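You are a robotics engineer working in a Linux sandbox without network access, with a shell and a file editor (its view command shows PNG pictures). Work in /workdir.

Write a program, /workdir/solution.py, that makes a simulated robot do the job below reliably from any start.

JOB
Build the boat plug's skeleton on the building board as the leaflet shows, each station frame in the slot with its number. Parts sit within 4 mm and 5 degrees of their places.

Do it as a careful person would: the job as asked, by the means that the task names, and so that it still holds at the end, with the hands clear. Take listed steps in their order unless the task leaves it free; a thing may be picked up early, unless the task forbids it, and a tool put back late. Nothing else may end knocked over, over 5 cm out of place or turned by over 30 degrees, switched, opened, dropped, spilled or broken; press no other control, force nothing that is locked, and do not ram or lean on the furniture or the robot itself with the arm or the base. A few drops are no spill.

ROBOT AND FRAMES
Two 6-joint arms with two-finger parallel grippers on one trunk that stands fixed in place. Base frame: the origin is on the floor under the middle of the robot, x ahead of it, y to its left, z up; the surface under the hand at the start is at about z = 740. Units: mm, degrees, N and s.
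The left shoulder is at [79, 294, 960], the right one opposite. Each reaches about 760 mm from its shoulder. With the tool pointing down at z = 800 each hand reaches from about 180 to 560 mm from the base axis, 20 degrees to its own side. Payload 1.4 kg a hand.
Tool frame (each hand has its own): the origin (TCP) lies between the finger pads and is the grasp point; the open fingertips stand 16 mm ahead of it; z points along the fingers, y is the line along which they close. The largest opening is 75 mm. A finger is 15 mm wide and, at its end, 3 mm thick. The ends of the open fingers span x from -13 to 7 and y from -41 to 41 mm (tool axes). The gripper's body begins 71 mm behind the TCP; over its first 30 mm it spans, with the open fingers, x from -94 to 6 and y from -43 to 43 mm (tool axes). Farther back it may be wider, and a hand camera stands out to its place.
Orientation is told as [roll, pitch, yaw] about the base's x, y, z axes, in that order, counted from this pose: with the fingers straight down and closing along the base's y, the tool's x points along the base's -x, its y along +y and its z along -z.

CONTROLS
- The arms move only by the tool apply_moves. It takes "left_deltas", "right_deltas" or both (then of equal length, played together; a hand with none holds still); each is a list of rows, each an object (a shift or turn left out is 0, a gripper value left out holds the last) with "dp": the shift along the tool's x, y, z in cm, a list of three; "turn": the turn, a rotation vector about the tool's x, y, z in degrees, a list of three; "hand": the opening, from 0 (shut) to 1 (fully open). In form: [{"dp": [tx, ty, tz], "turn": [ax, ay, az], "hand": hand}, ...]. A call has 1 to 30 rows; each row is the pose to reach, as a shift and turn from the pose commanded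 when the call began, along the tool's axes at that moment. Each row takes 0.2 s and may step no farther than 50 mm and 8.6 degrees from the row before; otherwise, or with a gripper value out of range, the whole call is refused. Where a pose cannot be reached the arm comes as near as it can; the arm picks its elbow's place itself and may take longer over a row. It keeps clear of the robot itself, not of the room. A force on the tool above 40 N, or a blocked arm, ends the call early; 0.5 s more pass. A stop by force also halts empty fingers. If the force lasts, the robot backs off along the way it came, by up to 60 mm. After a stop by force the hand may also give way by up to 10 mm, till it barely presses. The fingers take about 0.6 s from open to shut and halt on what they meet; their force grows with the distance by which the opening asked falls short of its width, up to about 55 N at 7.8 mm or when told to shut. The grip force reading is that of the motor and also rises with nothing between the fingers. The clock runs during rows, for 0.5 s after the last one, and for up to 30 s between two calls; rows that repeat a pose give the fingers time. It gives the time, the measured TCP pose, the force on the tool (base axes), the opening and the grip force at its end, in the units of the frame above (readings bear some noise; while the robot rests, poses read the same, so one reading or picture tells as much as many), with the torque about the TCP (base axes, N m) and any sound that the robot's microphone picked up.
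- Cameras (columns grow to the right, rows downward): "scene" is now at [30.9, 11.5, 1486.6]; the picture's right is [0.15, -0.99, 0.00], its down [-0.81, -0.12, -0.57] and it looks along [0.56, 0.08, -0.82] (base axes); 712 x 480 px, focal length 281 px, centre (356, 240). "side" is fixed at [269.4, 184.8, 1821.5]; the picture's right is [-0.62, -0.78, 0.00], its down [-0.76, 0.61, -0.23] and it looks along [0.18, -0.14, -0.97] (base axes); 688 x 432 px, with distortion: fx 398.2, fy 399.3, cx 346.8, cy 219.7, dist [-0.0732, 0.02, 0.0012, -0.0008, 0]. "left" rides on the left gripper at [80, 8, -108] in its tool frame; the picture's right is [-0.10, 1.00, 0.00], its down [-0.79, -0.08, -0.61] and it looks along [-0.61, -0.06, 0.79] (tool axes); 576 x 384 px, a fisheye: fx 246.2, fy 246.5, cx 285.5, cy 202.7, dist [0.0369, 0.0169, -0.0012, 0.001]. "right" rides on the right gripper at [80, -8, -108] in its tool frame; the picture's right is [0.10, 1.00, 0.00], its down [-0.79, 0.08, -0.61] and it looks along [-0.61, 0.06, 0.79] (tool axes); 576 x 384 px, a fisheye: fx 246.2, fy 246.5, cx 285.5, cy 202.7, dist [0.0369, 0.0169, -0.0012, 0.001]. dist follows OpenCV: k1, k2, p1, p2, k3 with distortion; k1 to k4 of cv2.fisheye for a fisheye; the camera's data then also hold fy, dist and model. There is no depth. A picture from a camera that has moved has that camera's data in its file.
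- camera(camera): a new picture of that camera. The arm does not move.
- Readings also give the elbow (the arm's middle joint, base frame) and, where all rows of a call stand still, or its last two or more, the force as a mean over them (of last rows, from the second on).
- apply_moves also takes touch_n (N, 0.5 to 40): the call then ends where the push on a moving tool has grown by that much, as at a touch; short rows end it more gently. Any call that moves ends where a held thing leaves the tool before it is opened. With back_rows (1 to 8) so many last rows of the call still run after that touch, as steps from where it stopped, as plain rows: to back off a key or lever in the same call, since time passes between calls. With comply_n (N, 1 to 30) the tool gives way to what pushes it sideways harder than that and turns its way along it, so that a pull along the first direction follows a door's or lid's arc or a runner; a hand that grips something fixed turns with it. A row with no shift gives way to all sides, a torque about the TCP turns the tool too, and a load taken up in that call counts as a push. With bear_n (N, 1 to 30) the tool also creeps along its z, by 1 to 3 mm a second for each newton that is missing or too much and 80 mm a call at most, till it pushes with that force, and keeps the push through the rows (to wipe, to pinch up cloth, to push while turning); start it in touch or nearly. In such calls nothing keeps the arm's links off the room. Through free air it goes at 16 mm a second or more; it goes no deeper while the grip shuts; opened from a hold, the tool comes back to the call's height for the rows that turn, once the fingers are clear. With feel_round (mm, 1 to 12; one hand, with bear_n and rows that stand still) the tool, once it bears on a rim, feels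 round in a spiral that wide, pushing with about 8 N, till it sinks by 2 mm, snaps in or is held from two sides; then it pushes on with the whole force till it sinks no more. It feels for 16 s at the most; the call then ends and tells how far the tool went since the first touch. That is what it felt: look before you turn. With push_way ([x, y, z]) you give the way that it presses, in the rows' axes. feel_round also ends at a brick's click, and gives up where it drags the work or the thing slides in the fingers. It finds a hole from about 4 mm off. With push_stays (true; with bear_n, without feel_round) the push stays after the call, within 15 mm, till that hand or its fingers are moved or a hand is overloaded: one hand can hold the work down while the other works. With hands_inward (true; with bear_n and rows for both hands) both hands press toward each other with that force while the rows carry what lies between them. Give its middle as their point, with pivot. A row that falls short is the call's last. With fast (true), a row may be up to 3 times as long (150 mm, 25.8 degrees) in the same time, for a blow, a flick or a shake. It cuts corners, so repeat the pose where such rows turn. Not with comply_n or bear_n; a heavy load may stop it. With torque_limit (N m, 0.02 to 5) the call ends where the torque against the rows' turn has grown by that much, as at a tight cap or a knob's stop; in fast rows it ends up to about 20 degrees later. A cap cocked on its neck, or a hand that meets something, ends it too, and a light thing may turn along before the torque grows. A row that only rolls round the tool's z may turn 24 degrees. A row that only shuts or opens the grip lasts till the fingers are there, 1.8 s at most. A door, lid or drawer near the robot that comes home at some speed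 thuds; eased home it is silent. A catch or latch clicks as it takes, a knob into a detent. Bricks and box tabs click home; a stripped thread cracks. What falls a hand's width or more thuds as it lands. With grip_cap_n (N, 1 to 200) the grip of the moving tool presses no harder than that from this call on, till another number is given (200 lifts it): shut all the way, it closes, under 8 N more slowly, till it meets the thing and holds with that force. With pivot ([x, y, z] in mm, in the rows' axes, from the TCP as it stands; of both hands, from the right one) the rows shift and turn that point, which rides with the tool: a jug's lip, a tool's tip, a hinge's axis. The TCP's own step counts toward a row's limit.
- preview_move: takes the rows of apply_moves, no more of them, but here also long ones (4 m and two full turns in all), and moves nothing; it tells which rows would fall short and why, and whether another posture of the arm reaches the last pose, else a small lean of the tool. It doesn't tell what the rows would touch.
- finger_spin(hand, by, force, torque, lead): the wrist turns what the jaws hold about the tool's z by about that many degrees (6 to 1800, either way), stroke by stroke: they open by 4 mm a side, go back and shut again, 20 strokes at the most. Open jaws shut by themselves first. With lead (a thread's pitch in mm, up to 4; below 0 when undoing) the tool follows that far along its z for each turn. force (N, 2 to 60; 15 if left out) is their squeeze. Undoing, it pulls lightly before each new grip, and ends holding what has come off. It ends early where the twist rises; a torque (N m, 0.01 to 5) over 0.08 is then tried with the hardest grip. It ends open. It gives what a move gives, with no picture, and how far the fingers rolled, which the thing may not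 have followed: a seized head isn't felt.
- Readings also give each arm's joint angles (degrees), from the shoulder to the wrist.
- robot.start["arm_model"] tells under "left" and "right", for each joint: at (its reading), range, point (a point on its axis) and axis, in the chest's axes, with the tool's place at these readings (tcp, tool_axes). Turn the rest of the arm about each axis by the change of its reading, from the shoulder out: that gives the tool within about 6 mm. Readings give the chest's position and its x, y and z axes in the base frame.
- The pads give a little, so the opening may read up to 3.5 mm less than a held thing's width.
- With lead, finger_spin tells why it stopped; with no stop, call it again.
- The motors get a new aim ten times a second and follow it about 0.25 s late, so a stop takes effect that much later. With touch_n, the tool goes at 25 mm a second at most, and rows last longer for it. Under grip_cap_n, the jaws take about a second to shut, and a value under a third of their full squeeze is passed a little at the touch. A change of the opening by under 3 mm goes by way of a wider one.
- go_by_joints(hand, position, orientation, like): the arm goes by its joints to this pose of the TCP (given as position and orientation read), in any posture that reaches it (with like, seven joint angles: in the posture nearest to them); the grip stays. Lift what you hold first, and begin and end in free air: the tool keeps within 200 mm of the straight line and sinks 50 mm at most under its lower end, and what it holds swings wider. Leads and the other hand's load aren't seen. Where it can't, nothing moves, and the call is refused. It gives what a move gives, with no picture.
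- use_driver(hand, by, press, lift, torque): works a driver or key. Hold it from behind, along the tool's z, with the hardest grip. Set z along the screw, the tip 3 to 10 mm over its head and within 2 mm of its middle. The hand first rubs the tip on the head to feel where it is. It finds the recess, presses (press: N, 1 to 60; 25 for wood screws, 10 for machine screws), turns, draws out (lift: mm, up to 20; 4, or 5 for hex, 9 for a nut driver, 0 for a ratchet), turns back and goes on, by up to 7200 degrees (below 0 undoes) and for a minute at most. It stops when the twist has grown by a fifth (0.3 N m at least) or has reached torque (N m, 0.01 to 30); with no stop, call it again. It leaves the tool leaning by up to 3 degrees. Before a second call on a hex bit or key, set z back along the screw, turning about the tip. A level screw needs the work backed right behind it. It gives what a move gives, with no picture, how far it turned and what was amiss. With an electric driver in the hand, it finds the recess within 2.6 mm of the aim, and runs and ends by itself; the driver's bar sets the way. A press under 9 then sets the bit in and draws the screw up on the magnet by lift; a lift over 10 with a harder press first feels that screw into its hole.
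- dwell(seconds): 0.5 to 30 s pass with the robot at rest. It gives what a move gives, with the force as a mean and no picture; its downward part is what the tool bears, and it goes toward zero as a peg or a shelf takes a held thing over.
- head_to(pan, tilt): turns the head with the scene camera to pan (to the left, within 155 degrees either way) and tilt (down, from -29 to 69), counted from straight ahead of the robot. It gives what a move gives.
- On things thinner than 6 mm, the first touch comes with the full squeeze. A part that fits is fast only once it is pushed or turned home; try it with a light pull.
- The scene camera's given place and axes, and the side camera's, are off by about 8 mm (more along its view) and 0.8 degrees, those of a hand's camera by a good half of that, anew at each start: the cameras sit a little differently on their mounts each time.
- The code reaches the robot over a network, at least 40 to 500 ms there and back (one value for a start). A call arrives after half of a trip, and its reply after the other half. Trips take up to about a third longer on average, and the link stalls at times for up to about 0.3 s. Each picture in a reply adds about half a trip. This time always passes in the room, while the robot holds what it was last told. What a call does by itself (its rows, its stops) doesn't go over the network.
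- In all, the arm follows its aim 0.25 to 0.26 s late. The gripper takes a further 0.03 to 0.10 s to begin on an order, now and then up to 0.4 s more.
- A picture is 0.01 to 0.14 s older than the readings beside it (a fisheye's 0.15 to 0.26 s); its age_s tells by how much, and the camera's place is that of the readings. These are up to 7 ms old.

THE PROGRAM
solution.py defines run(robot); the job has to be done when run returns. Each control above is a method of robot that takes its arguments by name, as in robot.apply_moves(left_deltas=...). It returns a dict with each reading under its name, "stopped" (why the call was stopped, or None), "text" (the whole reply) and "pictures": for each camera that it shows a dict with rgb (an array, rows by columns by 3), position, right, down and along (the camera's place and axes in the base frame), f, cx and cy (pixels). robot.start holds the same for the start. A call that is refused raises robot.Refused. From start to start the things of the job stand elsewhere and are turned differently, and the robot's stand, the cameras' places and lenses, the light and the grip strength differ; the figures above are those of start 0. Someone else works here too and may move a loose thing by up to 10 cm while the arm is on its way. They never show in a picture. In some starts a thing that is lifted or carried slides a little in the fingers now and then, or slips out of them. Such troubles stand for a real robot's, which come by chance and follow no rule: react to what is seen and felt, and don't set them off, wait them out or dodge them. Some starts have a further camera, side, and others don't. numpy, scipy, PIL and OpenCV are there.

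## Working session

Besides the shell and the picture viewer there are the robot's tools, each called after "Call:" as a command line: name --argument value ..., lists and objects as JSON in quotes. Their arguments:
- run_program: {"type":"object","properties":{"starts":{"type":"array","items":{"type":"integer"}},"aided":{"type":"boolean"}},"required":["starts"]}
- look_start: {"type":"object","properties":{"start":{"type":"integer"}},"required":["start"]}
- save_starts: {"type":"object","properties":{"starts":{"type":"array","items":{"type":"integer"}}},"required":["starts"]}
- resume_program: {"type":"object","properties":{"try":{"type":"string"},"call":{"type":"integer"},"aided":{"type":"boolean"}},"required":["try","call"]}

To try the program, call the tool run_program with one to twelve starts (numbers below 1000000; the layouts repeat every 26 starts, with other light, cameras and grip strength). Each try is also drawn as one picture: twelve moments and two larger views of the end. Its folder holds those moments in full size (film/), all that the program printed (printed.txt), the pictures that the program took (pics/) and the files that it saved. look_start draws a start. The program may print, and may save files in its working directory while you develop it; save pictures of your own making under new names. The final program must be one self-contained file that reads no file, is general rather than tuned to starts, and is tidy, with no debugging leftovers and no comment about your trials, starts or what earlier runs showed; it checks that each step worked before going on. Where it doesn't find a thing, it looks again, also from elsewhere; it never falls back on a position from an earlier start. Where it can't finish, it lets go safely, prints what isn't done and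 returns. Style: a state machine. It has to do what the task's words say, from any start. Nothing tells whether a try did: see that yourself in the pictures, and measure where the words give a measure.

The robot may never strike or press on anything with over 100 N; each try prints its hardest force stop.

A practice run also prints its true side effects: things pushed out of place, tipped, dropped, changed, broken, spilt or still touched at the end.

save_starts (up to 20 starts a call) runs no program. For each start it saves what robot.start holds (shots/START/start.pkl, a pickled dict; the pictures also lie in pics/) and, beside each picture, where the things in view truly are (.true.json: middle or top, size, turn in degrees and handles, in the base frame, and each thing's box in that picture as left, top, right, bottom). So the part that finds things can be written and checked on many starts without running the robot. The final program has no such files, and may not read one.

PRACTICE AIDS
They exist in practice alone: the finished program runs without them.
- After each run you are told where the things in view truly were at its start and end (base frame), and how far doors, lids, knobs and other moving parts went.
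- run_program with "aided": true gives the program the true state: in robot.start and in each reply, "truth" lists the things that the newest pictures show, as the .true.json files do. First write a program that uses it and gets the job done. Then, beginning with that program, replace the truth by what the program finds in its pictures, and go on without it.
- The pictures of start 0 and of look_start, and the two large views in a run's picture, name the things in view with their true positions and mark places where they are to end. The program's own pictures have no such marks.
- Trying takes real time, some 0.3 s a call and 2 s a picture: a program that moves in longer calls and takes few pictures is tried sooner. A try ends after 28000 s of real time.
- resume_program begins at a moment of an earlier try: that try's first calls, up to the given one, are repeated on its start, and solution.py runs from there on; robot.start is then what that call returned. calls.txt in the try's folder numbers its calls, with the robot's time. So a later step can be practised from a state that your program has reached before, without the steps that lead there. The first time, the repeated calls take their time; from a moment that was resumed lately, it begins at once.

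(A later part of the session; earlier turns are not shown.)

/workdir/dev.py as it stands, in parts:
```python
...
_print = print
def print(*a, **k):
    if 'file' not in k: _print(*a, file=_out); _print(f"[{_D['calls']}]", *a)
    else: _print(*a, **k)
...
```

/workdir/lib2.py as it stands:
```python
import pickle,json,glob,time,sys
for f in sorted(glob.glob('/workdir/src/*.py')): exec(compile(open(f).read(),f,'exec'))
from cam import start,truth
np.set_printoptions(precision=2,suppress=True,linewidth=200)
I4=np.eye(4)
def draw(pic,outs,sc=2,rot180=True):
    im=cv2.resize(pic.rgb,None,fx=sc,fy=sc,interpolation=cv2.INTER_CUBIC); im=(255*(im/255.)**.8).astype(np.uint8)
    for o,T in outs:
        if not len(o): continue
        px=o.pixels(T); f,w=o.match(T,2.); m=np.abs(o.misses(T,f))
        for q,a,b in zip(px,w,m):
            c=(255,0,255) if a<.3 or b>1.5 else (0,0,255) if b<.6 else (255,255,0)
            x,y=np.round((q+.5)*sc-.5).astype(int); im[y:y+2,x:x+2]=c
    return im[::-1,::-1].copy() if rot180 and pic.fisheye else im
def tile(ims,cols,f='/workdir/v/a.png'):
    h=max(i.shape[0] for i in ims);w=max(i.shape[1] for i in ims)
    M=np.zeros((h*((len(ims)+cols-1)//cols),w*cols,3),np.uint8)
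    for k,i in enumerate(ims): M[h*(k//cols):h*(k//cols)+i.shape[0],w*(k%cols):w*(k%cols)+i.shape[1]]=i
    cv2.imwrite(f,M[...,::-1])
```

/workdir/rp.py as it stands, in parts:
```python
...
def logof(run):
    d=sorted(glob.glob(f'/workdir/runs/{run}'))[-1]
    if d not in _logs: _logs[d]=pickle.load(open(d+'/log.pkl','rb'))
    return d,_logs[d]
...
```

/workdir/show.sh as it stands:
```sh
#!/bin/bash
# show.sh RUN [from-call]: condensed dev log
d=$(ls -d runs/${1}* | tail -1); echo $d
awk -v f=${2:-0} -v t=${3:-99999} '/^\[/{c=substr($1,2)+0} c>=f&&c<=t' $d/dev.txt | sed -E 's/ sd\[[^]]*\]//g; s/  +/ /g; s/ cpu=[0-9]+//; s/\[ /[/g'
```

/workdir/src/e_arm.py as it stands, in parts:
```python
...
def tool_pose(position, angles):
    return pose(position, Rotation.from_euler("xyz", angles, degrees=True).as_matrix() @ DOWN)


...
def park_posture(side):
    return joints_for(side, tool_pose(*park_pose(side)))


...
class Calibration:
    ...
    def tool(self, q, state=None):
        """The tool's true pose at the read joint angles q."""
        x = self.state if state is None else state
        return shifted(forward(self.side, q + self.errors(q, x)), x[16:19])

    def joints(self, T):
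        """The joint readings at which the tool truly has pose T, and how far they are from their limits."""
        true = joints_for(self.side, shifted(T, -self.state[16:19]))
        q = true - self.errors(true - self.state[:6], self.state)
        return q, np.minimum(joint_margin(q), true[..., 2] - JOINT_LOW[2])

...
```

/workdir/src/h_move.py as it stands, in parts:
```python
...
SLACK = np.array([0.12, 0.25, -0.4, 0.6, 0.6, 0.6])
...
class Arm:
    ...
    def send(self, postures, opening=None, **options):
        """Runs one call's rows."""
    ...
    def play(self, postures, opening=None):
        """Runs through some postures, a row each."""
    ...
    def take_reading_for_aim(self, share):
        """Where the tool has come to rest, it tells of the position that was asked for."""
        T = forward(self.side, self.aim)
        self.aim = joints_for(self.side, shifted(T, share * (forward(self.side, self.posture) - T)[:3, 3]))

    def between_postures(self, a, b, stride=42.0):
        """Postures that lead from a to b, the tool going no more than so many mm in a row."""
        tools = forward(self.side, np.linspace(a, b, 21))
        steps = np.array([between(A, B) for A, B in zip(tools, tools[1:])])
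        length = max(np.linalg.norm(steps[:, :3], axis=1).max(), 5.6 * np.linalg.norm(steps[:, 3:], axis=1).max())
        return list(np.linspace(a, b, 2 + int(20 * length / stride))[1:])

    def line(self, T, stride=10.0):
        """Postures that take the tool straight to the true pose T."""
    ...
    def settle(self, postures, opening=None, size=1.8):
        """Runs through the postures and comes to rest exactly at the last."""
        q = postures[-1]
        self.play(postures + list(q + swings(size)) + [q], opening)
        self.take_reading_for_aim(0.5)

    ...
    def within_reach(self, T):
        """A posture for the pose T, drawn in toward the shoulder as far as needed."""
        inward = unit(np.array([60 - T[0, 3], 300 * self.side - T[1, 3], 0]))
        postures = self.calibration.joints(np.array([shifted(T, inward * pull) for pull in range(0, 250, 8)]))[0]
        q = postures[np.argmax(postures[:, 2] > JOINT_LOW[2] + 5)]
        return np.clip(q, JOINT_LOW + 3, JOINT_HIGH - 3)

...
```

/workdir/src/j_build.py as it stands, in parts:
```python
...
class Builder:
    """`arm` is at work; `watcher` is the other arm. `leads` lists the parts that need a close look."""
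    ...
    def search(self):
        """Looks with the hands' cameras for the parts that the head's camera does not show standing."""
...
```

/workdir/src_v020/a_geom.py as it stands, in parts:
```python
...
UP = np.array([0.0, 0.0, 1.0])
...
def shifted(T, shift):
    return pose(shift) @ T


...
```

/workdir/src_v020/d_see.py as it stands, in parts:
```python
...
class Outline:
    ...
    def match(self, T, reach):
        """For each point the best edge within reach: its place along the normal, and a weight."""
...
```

```bash
cd /workdir && ./show.sh 024_start20 330 500 | grep -vE "^ p[0-9]+ (board|find)|settle|calibrate|read_racks|choose|survey" | cut -c1-200 | head -120
```

```text
runs/024_start20
[333] t=642 release frame 6 real=905
[335] t=646 inspect frame 6 real=907
 p336 seated frame 6 0.84/77 [0.49 0.78 -0.18 0.69 -0.08 -0.15]
 >>>> FINAL frame 6 [0.49 0.78 -0.18 0.69 -0.08 -0.15]
 plan stringer left 13.9 final [262 188 758][0 -10 -78] [546 163 816][0 -10 -81]
[342] t=658 approach stringer real=920
 p345 confirm stringer 0.96/120 [-0.46 0.02 0.12 0.09 0.04 -0.01]
[345] t=666 grasp stringer real=925
 p350 load 0.88/89 [0.34 -0.44 0.04 0.09 -0.02 0.13]
 TRUTH curved s est-true [-0.3 -1.1 1.1] tilt 0 0.3 yaw -0.2 w 11.0
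[350] t=674 carry stringer real=934
[352] t=679 watch stringer real=941
 outlook [474 -30 892][12 -35 -1]
[354] t=687 align stringer real=949
 p355 load 0.76/110 [0.38 -0.09 -0.06 0.11 -0.31 0.16]
 TRUTH curved s est-true [-0.2 -0.3 -0.4] tilt 1 0.4 yaw -0.4 w 11.0
 p356 side 0.70/338 [0.81 0.5 -0.57 0.12 0.34 0.39] TRUTH curved s est-true [0.7 0. -0.9] tilt 1 0.6 yaw -0.0
 >>>> at [-0.23 0.94 42.56 0.55 0.29 0.94] F [0.2, -0.1, -1.2]
[357] t=690 insert stringer real=956
 p359 load 0.90/64 [-0.39 -0.28 0.05 0. 0.19 -0.12]
 TRUTH curved s est-true [-0.1 -0.2 0.1] tilt 0 0.4 yaw -0.0 w 11.0
 p360 side 0.80/176 [0.44 0.07 -1.26 -0.23 -0.43 0.18] TRUTH curved s est-true [0.3 -0.1 -1.3] tilt 0 0.3 yaw 0.1
 >>>> at [0.48 -0.44 4.3 0.16 -0.28 0.1 ] F [-3.0, 1.0, 0.3]
 p362 load 0.60/83 [0.15 -0.05 -0.02 0.05 -0.17 0.11]
 TRUTH curved s est-true [-0.3 -0.5 -2.5] tilt 0 1.5 yaw 0.7 w 11.0
 p363 side 0.87/156 [0.18 0.23 1.7 -0.26 -0.49 0.05] TRUTH curved s est-true [-0.2 -0.2 -0.9] tilt 0 2.0 yaw 0.7
 >>>> at [1.28 -1.65 0.02 -0.27 -1.98 -0.28] F [0.4, -1.0, 5.8]
 p365 load 0.61/84 [-0.48 -0.1 0.07 -0.08 0.38 -0.19]
 TRUTH curved s est-true [-0.7 -0.6 -1. ] tilt 1 2.7 yaw 0.4 w 11.0
 p366 side 0.84/159 [0.6 -0.01 -0.2 0.03 -0.32 0.24] TRUTH curved s est-true [-0.1 -0.7 -1.2] tilt 1 3.0 yaw 0.7
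 >>>> at [1.42 -1.16 -0.05 -0.35 -2.95 -0.34] F [1.2, 0.5, 6.8]
[366] t=706 release stringer real=996
[368] t=710 inspect stringer real=1000
 p369 seated stringer 0.85/161 [0.17 -0.93 0.49 -0.07 -1.96 0.12]
 >>>> FINAL stringer [0.17 -0.93 0.49 -0.07 -1.96 0.12]
 plan stringer left 12.7 final [328 -57 758][0 0 -101] [447 150 816][0 0 82]
[376] t=723 approach stringer real=1014
 p379 confirm stringer 0.94/114 [0.53 -0.95 0.2 -0.23 0.06 -0.12]
[379] t=730 grasp stringer real=1022
 p384 load 0.89/103 [-0.25 0.02 0. -0.03 -0.01 0.11]
 TRUTH curved s est-true [-0.2 -0.1 1.1] tilt 0 0.1 yaw -0.1 w 11.0
[384] t=739 carry stringer real=1033
[386] t=748 watch stringer real=1048
 outlook [295 37 888][19 -28 -32]
[388] t=755 align stringer real=1059
 p389 load 0.62/54 [0.02 -0.02 0.01 -0.02 0.01 0.01]
 TRUTH curved s est-true [-0.1 -0.7 -0.2] tilt 1 0.5 yaw 0.2 w 11.0
 p390 side 0.62/206 [0.21 -0.34 0.4 -0.58 0.27 -0.1 ] TRUTH curved s est-true [-0.3 -0.5 0.3] tilt 1 1.1 yaw 0.1
 >>>> at [2.4 -0.59 44.68 -1.04 0.42 -0.83] F [0.1, 0.1, 1.0]
[391] t=759 insert stringer real=1068
 p393 load 0.89/77 [-0.03 0.09 -0.03 0.02 -0.1 0. ]
 TRUTH curved s est-true [0.2 -0.6 0.1] tilt 0 0.5 yaw -0.2 w 11.0
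 p394 side 0.86/212 [-0.04 -1.07 0.16 0.14 0.28 -0.06] TRUTH curved s est-true [0.2 0.5 0.3] tilt 0 0.2 yaw -0.2
 >>>> at [-0.08 -1.16 4.83 -0.08 -0.18 -0.18] F [-0.2, -0.8, 0.4]
 p396 load 0.87/87 [-0.05 0.06 -0.01 0.02 -0.02 0.03]
 TRUTH curved s est-true [-0.3 0.8 0.1] tilt 0 0.4 yaw -0.2 w 11.0
 p397 side 0.86/170 [-0.02 -0.07 0.06 0.07 0.36 -0. ] TRUTH curved s est-true [-0.3 0.9 0.3] tilt 0 0.1 yaw -0.2
 >>>> at [-0.48 0.51 0.8 0.03 -0.05 -0.14] F [-0.1, -0.2, 5.9]
[397] t=769 release stringer real=1095
[399] t=772 inspect stringer real=1098
 p400 seated stringer 0.82/198 [-0.33 0.85 0.84 0.02 0.99 -0.05]
 >>>> FINAL stringer [-0.33 0.85 0.84 0.02 0.99 -0.05]
 plan keel batten right 11.8 final [377 -36 761][0 -15 86] [497 -68 831][0 -15 90]
[407] t=784 approach keel batten real=1110
 p410 confirm keel batten 0.83/213 [0.31 0.31 -0.2 0.13 -0.03 0.02]
[410] t=791 grasp keel batten real=1116
 p415 load 0.61/111 [-0.26 -0. 0.01 0. -0.12 0.17]
 TRUTH keel bat est-true [-0.2 0.2 1.3] tilt 0 0.1 yaw -0.5 w 11.3
[415] t=800 carry keel batten real=1125
[416] t=804 watch keel batten real=1129
 outlook [353 144 857][-17 -27 42]
[418] t=809 align keel batten real=1137
 p419 load 0.57/111 [0.11 -0.01 0.03 0.01 0.01 -0.13]
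 TRUTH keel bat est-true [0.4 -1.7 -1.2] tilt 1 0.6 yaw 0.2 w 11.3
 p420 side 0.83/149 [-0.12 0.73 0.89 0.04 0.07 0.1 ] TRUTH keel bat est-true [0.3 -0.9 -0.3] tilt 1 0.5 yaw 0.3
 >>>> at [0.37 -3.1 42.22 -0.47 -0.14 -0.66] F [-1.1, -1.8, -0.2]
[421] t=814 insert keel batten real=1145
 p423 load 0.73/107 [0.25 0.13 -0.01 -0.05 -0.03 -0.14]
 TRUTH keel bat est-true [0.1 -0.8 -0.8] tilt 1 1.0 yaw -0.1 w 11.3
 p424 side 0.71/209 [0.58 0.4 0.15 0.12 0.21 -0.16] TRUTH keel bat est-true [0.7 -0.4 -0.7] tilt 1 1.2 yaw -0.2
 >>>> at [-1.43 1.99 28.84 1.15 0.42 -0.22] F [-0.2, -0.1, 2.5]
 p426 load 0.77/107 [-0.6 -0.04 -0.01 0.02 -0.23 0.08]
 TRUTH keel bat est-true [-0.3 -0.5 0.1] tilt 1 0.8 yaw 0.0 w 11.3
 p427 side 0.66/247 [0.52 0.08 -0.29 -0.21 0.09 -0.14] TRUTH keel bat est-true [0.3 -0.4 -0.2] tilt 1 0.8 yaw -0.1
 >>>> at [0.49 -2.57 12.34 -0.61 -0.57 -0.12] F [-1.4, -0.7, 6.4]
 p429 load 0.78/102 [-0.54 -0.15 0.02 0.06 -0.22 0.13]
 TRUTH keel bat est-true [-0.1 0.3 0.5] tilt 1 1.5 yaw 0.0 w 11.3
 p430 side 0.74/222 [0.22 0.41 -0.54 -0.2 0.11 -0.03] TRUTH keel bat est-true [0.1 0.8 -0.1] tilt 1 1.5 yaw -0.0
 >>>> at [0.46 -2.6 10.44 -1.18 -0.96 -0.01] F [1.6, 1.1, 9.5]
 p432 load 0.71/101 [0.02 -0.3 0.04 0.1 -0.21 -0.06]
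 TRUTH keel bat est-true [-0.2 0.4 -0.4] tilt 2 2.0 yaw 0.1 w 11.3
 p433 side 0.76/234 [0.56 0.45 0.12 -0.12 0.02 -0.17] TRUTH keel bat est-true [0.4 0.9 -0.3] tilt 2 2.1 yaw -0.1
 >>>> at [0.8 -1.7 9.23 -1.65 -1.26 -0.12] F [0.3, 0.2, 8.3]
[434] t=839 align keel batten real=1193
 p435 load 0.77/105 [-0.32 -0.52 -0.02 0.12 -0. 0.12]
 TRUTH keel bat est-true [0.5 0.2 -0.5] tilt 2 1.9 yaw 0.1 w 11.3
 p436 side 0.80/165 [-0.22 -0.45 0.32 0. 0.11 0.16] TRUTH keel bat est-true [0.4 -0.2 -0.2] tilt 2 1.9 yaw 0.3
 >>>> at [-2.54 0.13 38.29 -1.87 -0.28 0.29] F [-1.2, 0.1, -1.8]
[437] t=843 insert keel batten real=1200
 p439 load 0.67/85 [-0.12 -0.37 -0.01 0.1 -0. -0.09]
 TRUTH keel bat est-true [-0.9 -1.1 -2.4] tilt 3 1.3 yaw -0.0 w 11.0
 p440 side 0.70/223 [1.11 1.07 2.28 1.14 0.03 -0.46] TRUTH keel bat est-true [0.3 -0.5 -0.1] tilt 3 2.5 yaw -0.5
 >>>> at [1.37 5.34 6.4 2.44 -0.34 -0.46] F [2.1, -0.6, 9.7]
 p442 load 0.77/76 [-0.93 -0.25 -0.01 0.06 -0.11 0.31]
 TRUTH keel bat est-true [-0.4 -0. -0.3] tilt 3 2.6 yaw 0.2 w 11.0
 p443 side 0.73/224 [0.96 0.57 0.08 -0.02 0.15 -0.34] TRUTH keel bat est-true [0.6 0.6 -0.2] tilt 3 2.5 yaw -0.1
 >>>> at [0.81 2.41 6.32 2.45 -0.64 -0.13] F [1.2, 1.3, 7.9]
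 p445 load 0.75/63 [-0.65 0. 0.01 0.01 -0.03 0.26]
 TRUTH keel bat est-true [-0.3 0.3 0.1] tilt 2 2.1 yaw -0.0 w 11.0
 p446 side 0.75/221 [0.71 -0.16 -0.13 -0.01 0.02 -0.27] TRUTH keel bat est-true [0.4 0.1 -0.1] tilt 2 2.1 yaw -0.3
 >>>> at [0.78 -1.22 4.46 1.82 -1.04 -0.27] F [2.0, 1.5, 10.4]
 p448 load 0.70/64 [-0.49 0. 0.05 0.01 -0.02 0.17]
 TRUTH keel bat est-true [-0.2 0.2 -1.2] tilt 2 1.7 yaw -0.0 w 11.0
 p449 side 0.77/214 [0.41 -1.02 0.34 0.09 -0.01 -0.15] TRUTH keel bat est-true [0.2 -0.9 -0.9] tilt 2 1.8 yaw -0.2
 >>>> at [0.55 -2.4 3.65 1.45 -1.08 -0.19] F [1.2, 1.8, 9.9]
[450] t=871 align keel batten real=1305
 p451 load 0.67/104 [-0.16 0.37 0. -0.1 0.01 0.11]
 TRUTH keel bat est-true [1.1 -0.2 0. ] tilt 1 1.2 yaw -0.1 w 11.0
 p452 side 0.80/158 [-0.4 0.17 -0.56 -0.06 0.06 0.26] TRUTH keel bat est-true [0.7 0. -0.5] tilt 1 1.1 yaw 0.2
```

```bash
cd /workdir && ./show.sh 024_start20 450 495 | grep -vE "^ p[0-9]+ (board|find|load|side)|settle|calibrate|read_racks|choose|survey|TRUTH" | cut -c1-200 | head -50;  python3 - <<'E'
exec(open('rp.py').read())
d,(log,_)=logof('024_start20')
for c in (342,410,424,433,449,481):
    e=[e for e in log if e['call']>=c and e['truth']][0]
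    print(e['call'],[(t['name'][:6],*[int(v) for v in t['centre']],t['tilt'],int(t['yaw'])) for t in e['truth'] if any(k in t['name'] for k in ('batten','frame','block','stringer'))])
E
grep -h "FINAL" runs/024_start20/dev.txt | cut -c1-100; grep -c . runs/024_start20/dev.txt; grep -h "Setback\|DROPS" runs/024_start20/dev.txt
```

```text
runs/024_start20
[450] t=871 align keel batten real=1305
 >>>> at [-2.15 -5.59 37.98 1.05 -0.35 0.17] F [2.0, 1.0, 0.9]
[453] t=875 insert keel batten real=1321
 >>>> at [0.02 -1.74 9.78 -1.43 -0.69 -0.29] F [2.1, 3.0, 8.6]
 >>>> at [0.37 -1.97 8.99 -1.67 -0.68 -0.31] F [2.5, 2.0, 9.1]
 >>>> at [0.65 -1.21 7.83 -2.06 -0.83 -0.24] F [2.0, 0.9, 8.2]
 >>>> at [0.35 -1.26 6.31 -2.62 -1.23 -0.16] F [2.1, 1.9, 8.9]
[466] t=903 align keel batten real=1391
 >>>> at [-3.3 1.14 39.68 -3.08 -0.37 0.17] F [2.9, 2.0, 0.8]
[469] t=907 insert keel batten real=1398
 >>>> at [1.36 5.94 6.36 2.39 -0. -0.38] F [1.3, -0.1, 8.5]
 >>>> at [1.12 -0.99 4.8 1.92 -0.37 -0.28] F [1.5, 0.9, 7.4]
 >>>> at [0.43 -1.95 3.54 1.47 -0.5 0.04] F [2.2, 1.6, 8.7]
 >>>> at [-0.2 -1.63 2.82 1.18 -0.8 0.3 ] F [1.4, 1.4, 9.7]
Setback: the keel batten does not go in.
[481] t=930 recover keel batten real=1444
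[487] t=939 put_back keel batten real=1453
 replan right 19.8 RELAY [267 16 761][1 -13 90]
[487] t=939 carry keel batten real=1454
 STOPPED stopped in row 1 (right hand): the held thing left the tool
Setback: stopped in row 1 (right hand): the held thing left the tool.
[489] t=943 recover keel batten real=1457
342 [('first ', 490, 185, 791, 0, -90), ('second', 490, 131, 795, 0, -90), ('third ', 490, 77, 798, 0, -90), ('fourth', 490, 23, 798, 0, -90), ('fifth ', 490, -31, 797, 0, -90), ('sixth ', 490, -85, 793, 0, -90), ('stern ', 490, 233, 791, 0, -90), ('bow bl', 490, -143, 791, 0, -90), ('curved', 319, 50, 747, 0, -90), ('curved', 254, 74, 747, 0, -90), ('keel b', 378, 82, 760, 0, -94)]
410 [('first ', 490, 185, 791, 0, -89), ('second', 490, 131, 795, 0, -89), ('third ', 490, 77, 798, 0, -90), ('fourth', 490, 23, 798, 0, -90), ('fifth ', 490, -31, 797, 0, -90), ('sixth ', 490, -85, 793, 0, -90), ('stern ', 490, 233, 791, 0, -90), ('bow bl', 490, -143, 791, 0, -90), ('curved', 448, 48, 806, 0, 93), ('curved', 533, 49, 806, 0, -93), ('keel b', 378, 82, 760, 0, -94)]
424 [('first ', 490, 185, 791, 0, -89), ('second', 490, 131, 795, 0, -89), ('third ', 490, 77, 798, 0, -90), ('fourth', 490, 24, 798, 1, -90), ('fifth ', 490, -31, 797, 0, -90), ('sixth ', 490, -85, 793, 0, -90), ('stern ', 490, 233, 791, 0, -90), ('bow bl', 490, -143, 791, 0, -90), ('curved', 448, 48, 806, 0, 93), ('curved', 533, 49, 806, 0, -93), ('keel b', 488, 52, 860, 1, -90)]
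433 [('first ', 490, 185, 791, 0, -90), ('second', 490, 131, 795, 0, -89), ('third ', 490, 77, 798, 0, -90), ('fourth', 490, 23, 798, 0, -90), ('fifth ', 490, -31, 797, 0, -90), ('sixth ', 490, -85, 793, 0, -90), ('stern ', 490, 233, 791, 0, -90), ('bow bl', 490, -142, 792, 1, -90), ('curved', 448, 48, 806, 0, 93), ('curved', 533, 48, 806, 0, -93), ('keel b', 490, 48, 840, 2, -90)]
449 [('first ', 490, 185, 791, 0, -89), ('second', 490, 131, 795, 0, -90), ('third ', 490, 77, 798, 0, -90), ('fourth', 490, 23, 798, 0, -90), ('fifth ', 490, -31, 797, 0, -90), ('sixth ', 490, -86, 793, 1, -90), ('stern ', 490, 233, 791, 0, -90), ('bow bl', 490, -143, 792, 0, -90), ('curved', 448, 48, 806, 0, 93), ('curved', 533, 48, 806, 0, -93), ('keel b', 490, 48, 835, 2, -90)]
481 [('first ', 490, 185, 791, 0, -90), ('second', 490, 132, 795, 0, -90), ('third ', 490, 77, 798, 0, -90), ('fourth', 490, 23, 798, 0, -90), ('fifth ', 490, -31, 797, 0, -90), ('sixth ', 490, -85, 793, 1, -90), ('stern ', 490, 233, 791, 0, -90), ('bow bl', 490, -143, 792, 0, -90), ('curved', 447, 49, 806, 0, 93), ('curved', 532, 48, 806, 0, -93), ('keel b', 490, 49, 834, 1, -90)]
    >>>> FINAL bow block [ 0.13  0.63 -0.2   0.22  0.62  0.08]
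    >>>> FINAL stern block [-0.01 -0.08  0.35 -0.11  0.86 -0.13]
    >>>> FINAL frame 1 [-0.16  0.11 -0.24  2.07  0.27  0.56]
    >>>> FINAL frame 2 [ 0.12  0.07  0.34  0.21  0.18 -0.3 ]
    >>>> FINAL frame 3 [ 0.42 -0.08 -0.29  0.03  0.   -0.27]
    >>>> FINAL frame 4 [-0.11  0.63 -0.28  0.04  0.24  0.1 ]
    >>>> FINAL frame 5 [-0.35 -0.01  0.36  0.26  0.07 -0.2 ]
    >>>> FINAL frame 6 [ 0.49  0.78 -0.18  0.69 -0.08 -0.15]
    >>>> FINAL stringer [ 0.17 -0.93  0.49 -0.07 -1.96  0.12]
    >>>> FINAL stringer [-0.33  0.85  0.84  0.02  0.99 -0.05]
    >>>> FINAL keel batten [ 0.3  -0.96  0.21  0.09 -0.44 -0.05]
947
DROPS [np.str_('rudder'), np.str_('stern block'), np.str_('fin')]
Setback: DROPPED stern block left the tool.
Setback: the keel batten does not go in.
Setback: stopped in row 1 (right hand): the held thing left the tool.
Setback: DROPPED rudder left the tool.
Setback: the rudder is not to be seen.
Setback: the rudder is not to be seen.
Setback: the rudder is not to be seen.
Setback: the rudder is not to be seen.
Setback: the rudder is not to be seen.
```

```bash
cd /workdir && cat > h11.py <<'E'
import glob,re,sys
import numpy as np
for pat in sys.argv[2:]:
  for d in sorted(glob.glob('runs/'+pat+'*')):
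    try: L=open(d+'/dev.txt').read().splitlines()
    except: continue
    cur=None; out=[]; st=''
    for l in L:
        m=re.match(r'\[(\d+)\] t=\d+ (\w+) (.*?) cpu',l)
        if m:
            st=m[2]
            if st=='watch' and re.search(sys.argv[1],m[3]): cur=[f'{d[5:]} {m[1]} {m[3][:8]} {plan}']; out.append(cur)
            elif st=='align' and cur is not None: cur.append('|')
            elif st not in('insert','release','inspect'): cur=None
        if ' plan ' in l or 'replan' in l: plan=l.split()[-9:] and re.sub(r' +',' ',l[l.rindex('[',0,l.rindex('[')):])+(' L' if 'left' in l else ' R')
        if cur is not None and ('>>>> at' in l and st=='insert' or 'FINAL' in l):
            v=[float(x) for x in re.search(r'\[(.*?)\]',l)[1].split()]
            cur.append(('F' if 'FINAL' in l else '')+f'({v[0]:.1f},{v[1]:.1f},{v[2]:.0f},{v[3]:.0f})')
    for c in out: print(''.join(c))
E
python3 h11.py batten 019 020 024 | cut -c1-260; python3 h11.py stringer 020 024 | cut -c1-230
```

```text
019_start1 401 keel bat [ 552 -122 830][ 0 -30 90] R|(1.2,0.9,-1,-0)(1.2,1.1,-1,-0)(1.4,0.9,-1,-0)F(1.3,1.0,-1,-0)
019_start10 378 keel bat [ 545 -151 831][ 0 -20 90] R|(-0.8,-1.5,0,0)(0.3,-1.0,0,0)F(0.4,-0.9,0,0)
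019_start13 349 keel bat [502 44 836][ 0 -10 -90] L|(0.4,3.7,8,2)(0.8,-2.0,3,1)(0.8,-1.4,0,0)F(0.6,-0.7,0,-0)
019_start14 368 keel bat [ 559 -209 831][ 0 -15 89] R|(-2.6,2.8,29,1)(0.2,-2.1,0,0)(0.5,-1.9,0,0)F(0.2,-1.8,0,-0)
019_start15 362 keel bat [ 558 -147 832][ 0 0 -90] R|(0.6,-2.9,11,-1)(0.6,-1.1,6,-3)(1.4,0.2,6,-3)(1.2,0.8,6,-3)|(0.9,1.1,0,-0)(1.8,0.5,0,-0)(1.3,0.5,0,0)F(0.7,0.7,0,-0)
019_start16 342 keel bat [512 57 836][ 0 -15 -90] L|(-0.4,1.4,10,1)(0.9,1.2,7,3)(0.6,0.1,7,3)(0.8,-0.3,7,3)|(1.0,-1.4,0,0)(0.9,-1.2,0,0)F(0.5,-1.0,0,0)
019_start5 320 keel bat [486 -12 836][ 0 -15 90] R|(-0.5,0.4,8,-0)(0.7,2.4,0,-0)(0.8,1.6,0,-0)F(0.1,-0.3,0,-0)
019_start7 323 keel bat [ 506 -126 831][ 0 -15 -89] R|(-0.3,-1.5,3,-0)(1.0,-0.3,-0,-0)F(0.9,-0.5,-0,-0)
019_start9 336 keel bat [ 519 -111 831][ 0 -20 91] R|(-0.3,0.3,0,0)F(0.3,0.3,0,-0)
020_start17 356 keel bat [486 64 836][ 0 -10 -91] L|(-2.5,1.9,28,-0)(0.6,-0.8,0,0)F(0.5,-0.7,0,0)
020_start18 379 keel bat [ 543 -113 831][ 0 -25 90] R|(-0.0,1.2,0,0)F(0.2,0.9,0,0)
020_start19 335 keel bat [495 118 836][ 0 -10 -90] L|(0.1,1.9,11,1)(0.6,2.0,7,3)(0.5,0.1,7,3)(0.6,0.0,7,3)|(0.6,-1.8,0,-0)(0.6,-1.3,0,-0)F(0.3,-1.1,0,0)
020_start3 536 keel bat [430 -64 836][ 0 -20 90] R|(-0.3,-1.3,3,-0)(0.8,3.8,-0,-0)(1.6,2.0,-0,-0)(0.8,-0.4,-0,-0)F(0.3,-0.7,-0,-0)
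024_start20 416 keel bat [497 -68 831][ 0 -15 90] R|(-1.4,2.0,29,1)(0.5,-2.6,12,-1)(0.5,-2.6,10,-1)(0.8,-1.7,9,-2)|(1.4,5.3,6,2)(0.8,2.4,6,2)(0.8,-1.2,4,2)(0.6,-2.4,4,1)|(0.0,-1.7,10,-1)(0.4,-2.0,9,-2)(0.7,-1.2,8,-2)(0.3,-1.3,6,-3)|(1.4,5.9,6,2)(1.1,-1.0,5,2)(
024_start20 559 keel bat [497 149 831][ 0 -10 90] L|(-2.8,-2.6,29,-1)(0.8,3.0,6,3)(0.5,1.3,6,3)(0.9,-0.1,6,3)|(0.8,-0.6,-0,0)F(0.3,-1.0,0,0)
024_start21 557 keel bat [543 -92 832][ 0 0 -90] R|(-0.3,-1.8,8,-2)(1.2,3.2,0,-0)(1.5,2.0,1,0)(0.2,-1.1,2,1)|(0.6,-2.1,7,-3)(1.7,2.7,-0,-0)(0.2,-0.7,0,0)F(-0.0,-0.7,0,-0)
024_start22 521 keel bat [560 103 830][ 0 -30 -90] L|(-0.9,-0.7,0,-0)F(-0.0,-0.6,0,-0)
020_start17 291 stringer [535 119 816][ 0 -10 -81] L|(1.0,-1.6,12,-0)(1.6,-2.1,-0,-0)(1.5,-1.3,-0,-0)F(0.0,-0.9,-0,0)
020_start17 326 stringer [435 102 816][ 0 0 82] L|(0.1,-1.3,6,-0)(-0.2,0.3,1,0)F(-0.2,-0.0,1,-0)
020_start18 315 stringer [ 580 -119 818][ 0 -30 75] R|(0.9,0.1,0,0)F(0.2,-0.1,1,0)
020_start18 343 stringer [493 105 816][ 0 -5 81] L|(1.4,-3.7,11,-4)(-0.2,2.6,1,-0)(0.2,2.2,1,0)(-0.2,1.3,1,0)F(-0.2,0.9,1,0)
020_start19 272 stringer [544 174 816][ 0 -10 -80] L|(3.1,6.3,19,0)(1.2,0.6,0,-0)F(0.2,0.6,0,0)
020_start19 303 stringer [444 156 816][ 0 0 82] L|(0.4,-1.8,5,-0)(0.1,-0.2,1,0)F(-0.1,0.3,1,-0)
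020_start3 352 stringer [480 111 816][ 0 -10 -81] L|(0.5,-0.3,6,0)(0.9,-1.5,0,-1)(0.9,-1.0,0,-1)F(0.0,-1.1,0,-0)
020_start3 402 stringer [375 -12 819][ 0 -15 93] R|(1.0,0.5,7,0)(0.4,-3.2,0,-0)(-0.3,-2.8,0,0)(-0.6,-2.6,0,0)|(4.8,1.9,17,0)(1.6,3.9,16,2)(1.1,2.9,11,4)(0.6,-3.2,4,2)|(-0.4,-1.9,1,0)(-0.5,-2.8,1,0)(-0.7,-2.9,0,0)(-0.9,-2.9,0,0)|(-
020_start3 493 stringer [375 -3 818][ 0 -20 -88] L|(1.2,-2.0,4,-0)(0.2,2.6,1,0)(-0.5,2.8,0,-0)(-0.7,2.6,-0,-0)|(-0.2,-0.3,0,-0)F(0.1,-0.2,0,-0)
024_start11 433 stringer [ 532 -165 819][ 0 -15 74] R|(1.2,-1.3,6,0)(1.4,1.4,-0,0)(1.1,0.7,0,0)F(0.1,0.5,0,0)
024_start20 352 stringer [546 163 816][ 0 -10 -81] L|(0.5,-0.4,4,0)(1.3,-1.6,0,-0)(1.4,-1.2,-0,-0)F(0.2,-0.9,0,-0)
024_start20 386 stringer [447 150 816][ 0 0 82] L|(-0.1,-1.2,5,-0)(-0.5,0.5,1,0)F(-0.3,0.8,1,0)
024_start21 394 stringer [ 582 -105 818][ 0 -30 75] R|(-0.6,1.6,2,-0)(1.0,2.2,-0,1)(-0.1,-0.1,1,1)(0.2,-0.2,1,1)|(9.0,-1.0,19,2)(4.8,-0.0,20,2)(0.3,-2.7,2,1)(0.4,-1.3,1,0)F(0.2,-3.0,1,-0)
024_start21 451 stringer [493 116 819][ 0 -15 81] L|(0.4,-1.8,6,-0)(0.1,-1.3,1,0)F(-0.1,-0.7,1,-0)
024_start22 354 stringer [ 597 -122 818][ 0 -30 75] R|(1.5,3.6,-0,0)(1.4,1.7,1,0)(1.5,0.3,2,1)(1.0,-0.9,4,2)|(4.2,-2.0,17,-0)(0.3,-0.3,0,0)F(0.2,-0.3,0,0)
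024_start22 401 stringer [ 519 -116 816][ 0 -10 -75] R|(-0.4,0.4,6,0)(-0.3,-0.0,1,-0)F(-0.1,-0.1,1,0)
```

```bash
cd /workdir && cat build.py x4.py && cat > x11.py <<'E'
def _exp(self):
    Builder_begin(self)
    for hand, poses in (('right', [((540, -110, 870), (0, -20, 90)), ((480, -40, 870), (0, -12, 90)), ((480, -60, 850), (0, -10, 0))]),
                        ('left', [((500, 60, 870), (0, -10, -90)), ((440, 150, 870), (0, 0, 82)), ((540, 50, 850), (0, -30, 0))])):
        arm = self.arms[hand]
        for p, a in poses:
            T = tool_pose(p, a); q = arm.calibration.joints(T)[0]
            arm.play(arm.between_postures(arm.aim, arm.within_reach(shifted(T, 40 * UP))), 12)
            for variant in ('plain', 'dither0.7', 'dither1.2', 'ahead1'):
                arm.play(arm.between_postures(arm.aim, arm.within_reach(shifted(T, 10 * UP))))
                arm.settle(arm.line(T))
                q0, t0 = arm.posture, arm.tool
                rows = np.tile(arm.aim, (8, 1))
                dq = arm.calibration.joints(shifted(T, -25 * UP))[0] - q
                if variant.startswith('dither'): rows = rows + float(variant[6:]) * np.outer([1, 1, -1, -1, 1, 1, -1, 0], SLACK)
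                if variant.startswith('ahead'): rows = rows + np.clip(dq, -np.abs(SLACK), np.abs(SLACK))
                arm.send(list(rows), bear_n=4, push_way=(-arm.tool[2, :3]).tolist())
                arm.take_reading_for_aim(1)
                d = (arm.tool - t0)[:3, 3]
                ideal = arm.calibration.joints(shifted(T, d[2] * UP))[0]
                _print(hand, p[0], f'{variant:10}', 'rest', (t0 - T)[:2, 3].round(1), 'end', (arm.tool - T)[:3, 3].round(1), 'lag', (arm.posture - ideal).round(2), 'dq', dq.round(1) if variant == 'plain' else '')
        arm.play(arm.between_postures(arm.aim, park_posture(arm.side)))
Builder_begin = Builder.begin
Builder.begin = _exp
E
python3 build.py dev x11.py
```

```text
"""build.py final | dev [extra.py] [--resume RUN CALL STATE[:AS]]"""
import sys,glob,pickle,base64,zlib,re
a=sys.argv[1:]
s=''.join(open(f).read() for f in sorted(glob.glob('/workdir/src/*.py')))
if a[0]=='dev':
    res=None
    if '--resume' in a:
        i=a.index('--resume'); run,call,state=a[i+1:i+4]; a=a[:i]
        snaps=pickle.load(open(glob.glob(f'/workdir/runs/{run}*/log.pkl')[0],'rb'))[1]
        blob=[v for k,v in snaps.items() if k==(int(call),state.split(':')[0])][0]
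        res=(int(call),state.split(':')[-1],base64.b64encode(zlib.compress(blob)).decode())
    s+=open('/workdir/dev.py').read()+f'\nRESUME={res!r}\n'
    for f in a[1:]: s+=open(f).read()
    s+='''
for _n in [n for n in "begin survey calibrate read_racks choose approach grasp carry watch align insert release set_down recover search inspect finish examine review hand_over put_back experiment".split() if hasattr(Builder,n)]: _state(_n)
'''
open('/workdir/solution.py','w').write(s)
compile(s,'solution.py','exec'); print(len(s.splitlines()),'lines')
def experiment(self):
    arm, part = self.arm, self.plan.part
    tool = arm.tool
    part.pose = self.bench.goal(self.step)
    arm.let_go()
    self.watcher.park(self.bench.obstacles())
    P = arm.line(hovering(part, part.pose, tool), 8)
    def show(q):
        r = self.link.readings
        print('aim', np.round(q, 1), 'is', arm.posture.round(1), r['left_position'], r['left_ft_force'], r['left_moment'])
    def probe():
        T = forward(1, arm.aim)
        out = unit(T[:3, 3] - (60, 300, T[2, 3]))
        rows = [{"dp": (between(T, shifted(T, out * d))[:3] / 10).tolist()} for d in range(3, 60, 3)]
        print('mine', [int(joints_for(1, shifted(T, out * d))[2]) for d in range(3, 60, 3)])
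        print(self.link.robot.preview_move(left_deltas=rows)['text'][:420])
    probe()
    for q in P[4:]:
        try: arm.send([q, q])
        except Setback as e: print(e)
        show(q)
    probe()
    self.link.call('dwell', seconds=3); show(q)
    for k in range(3):
        q = q + (0, -4, 8, -4, 0, 0); arm.send([q, q]); show(q)
Builder.experiment = experiment
2520 lines
```

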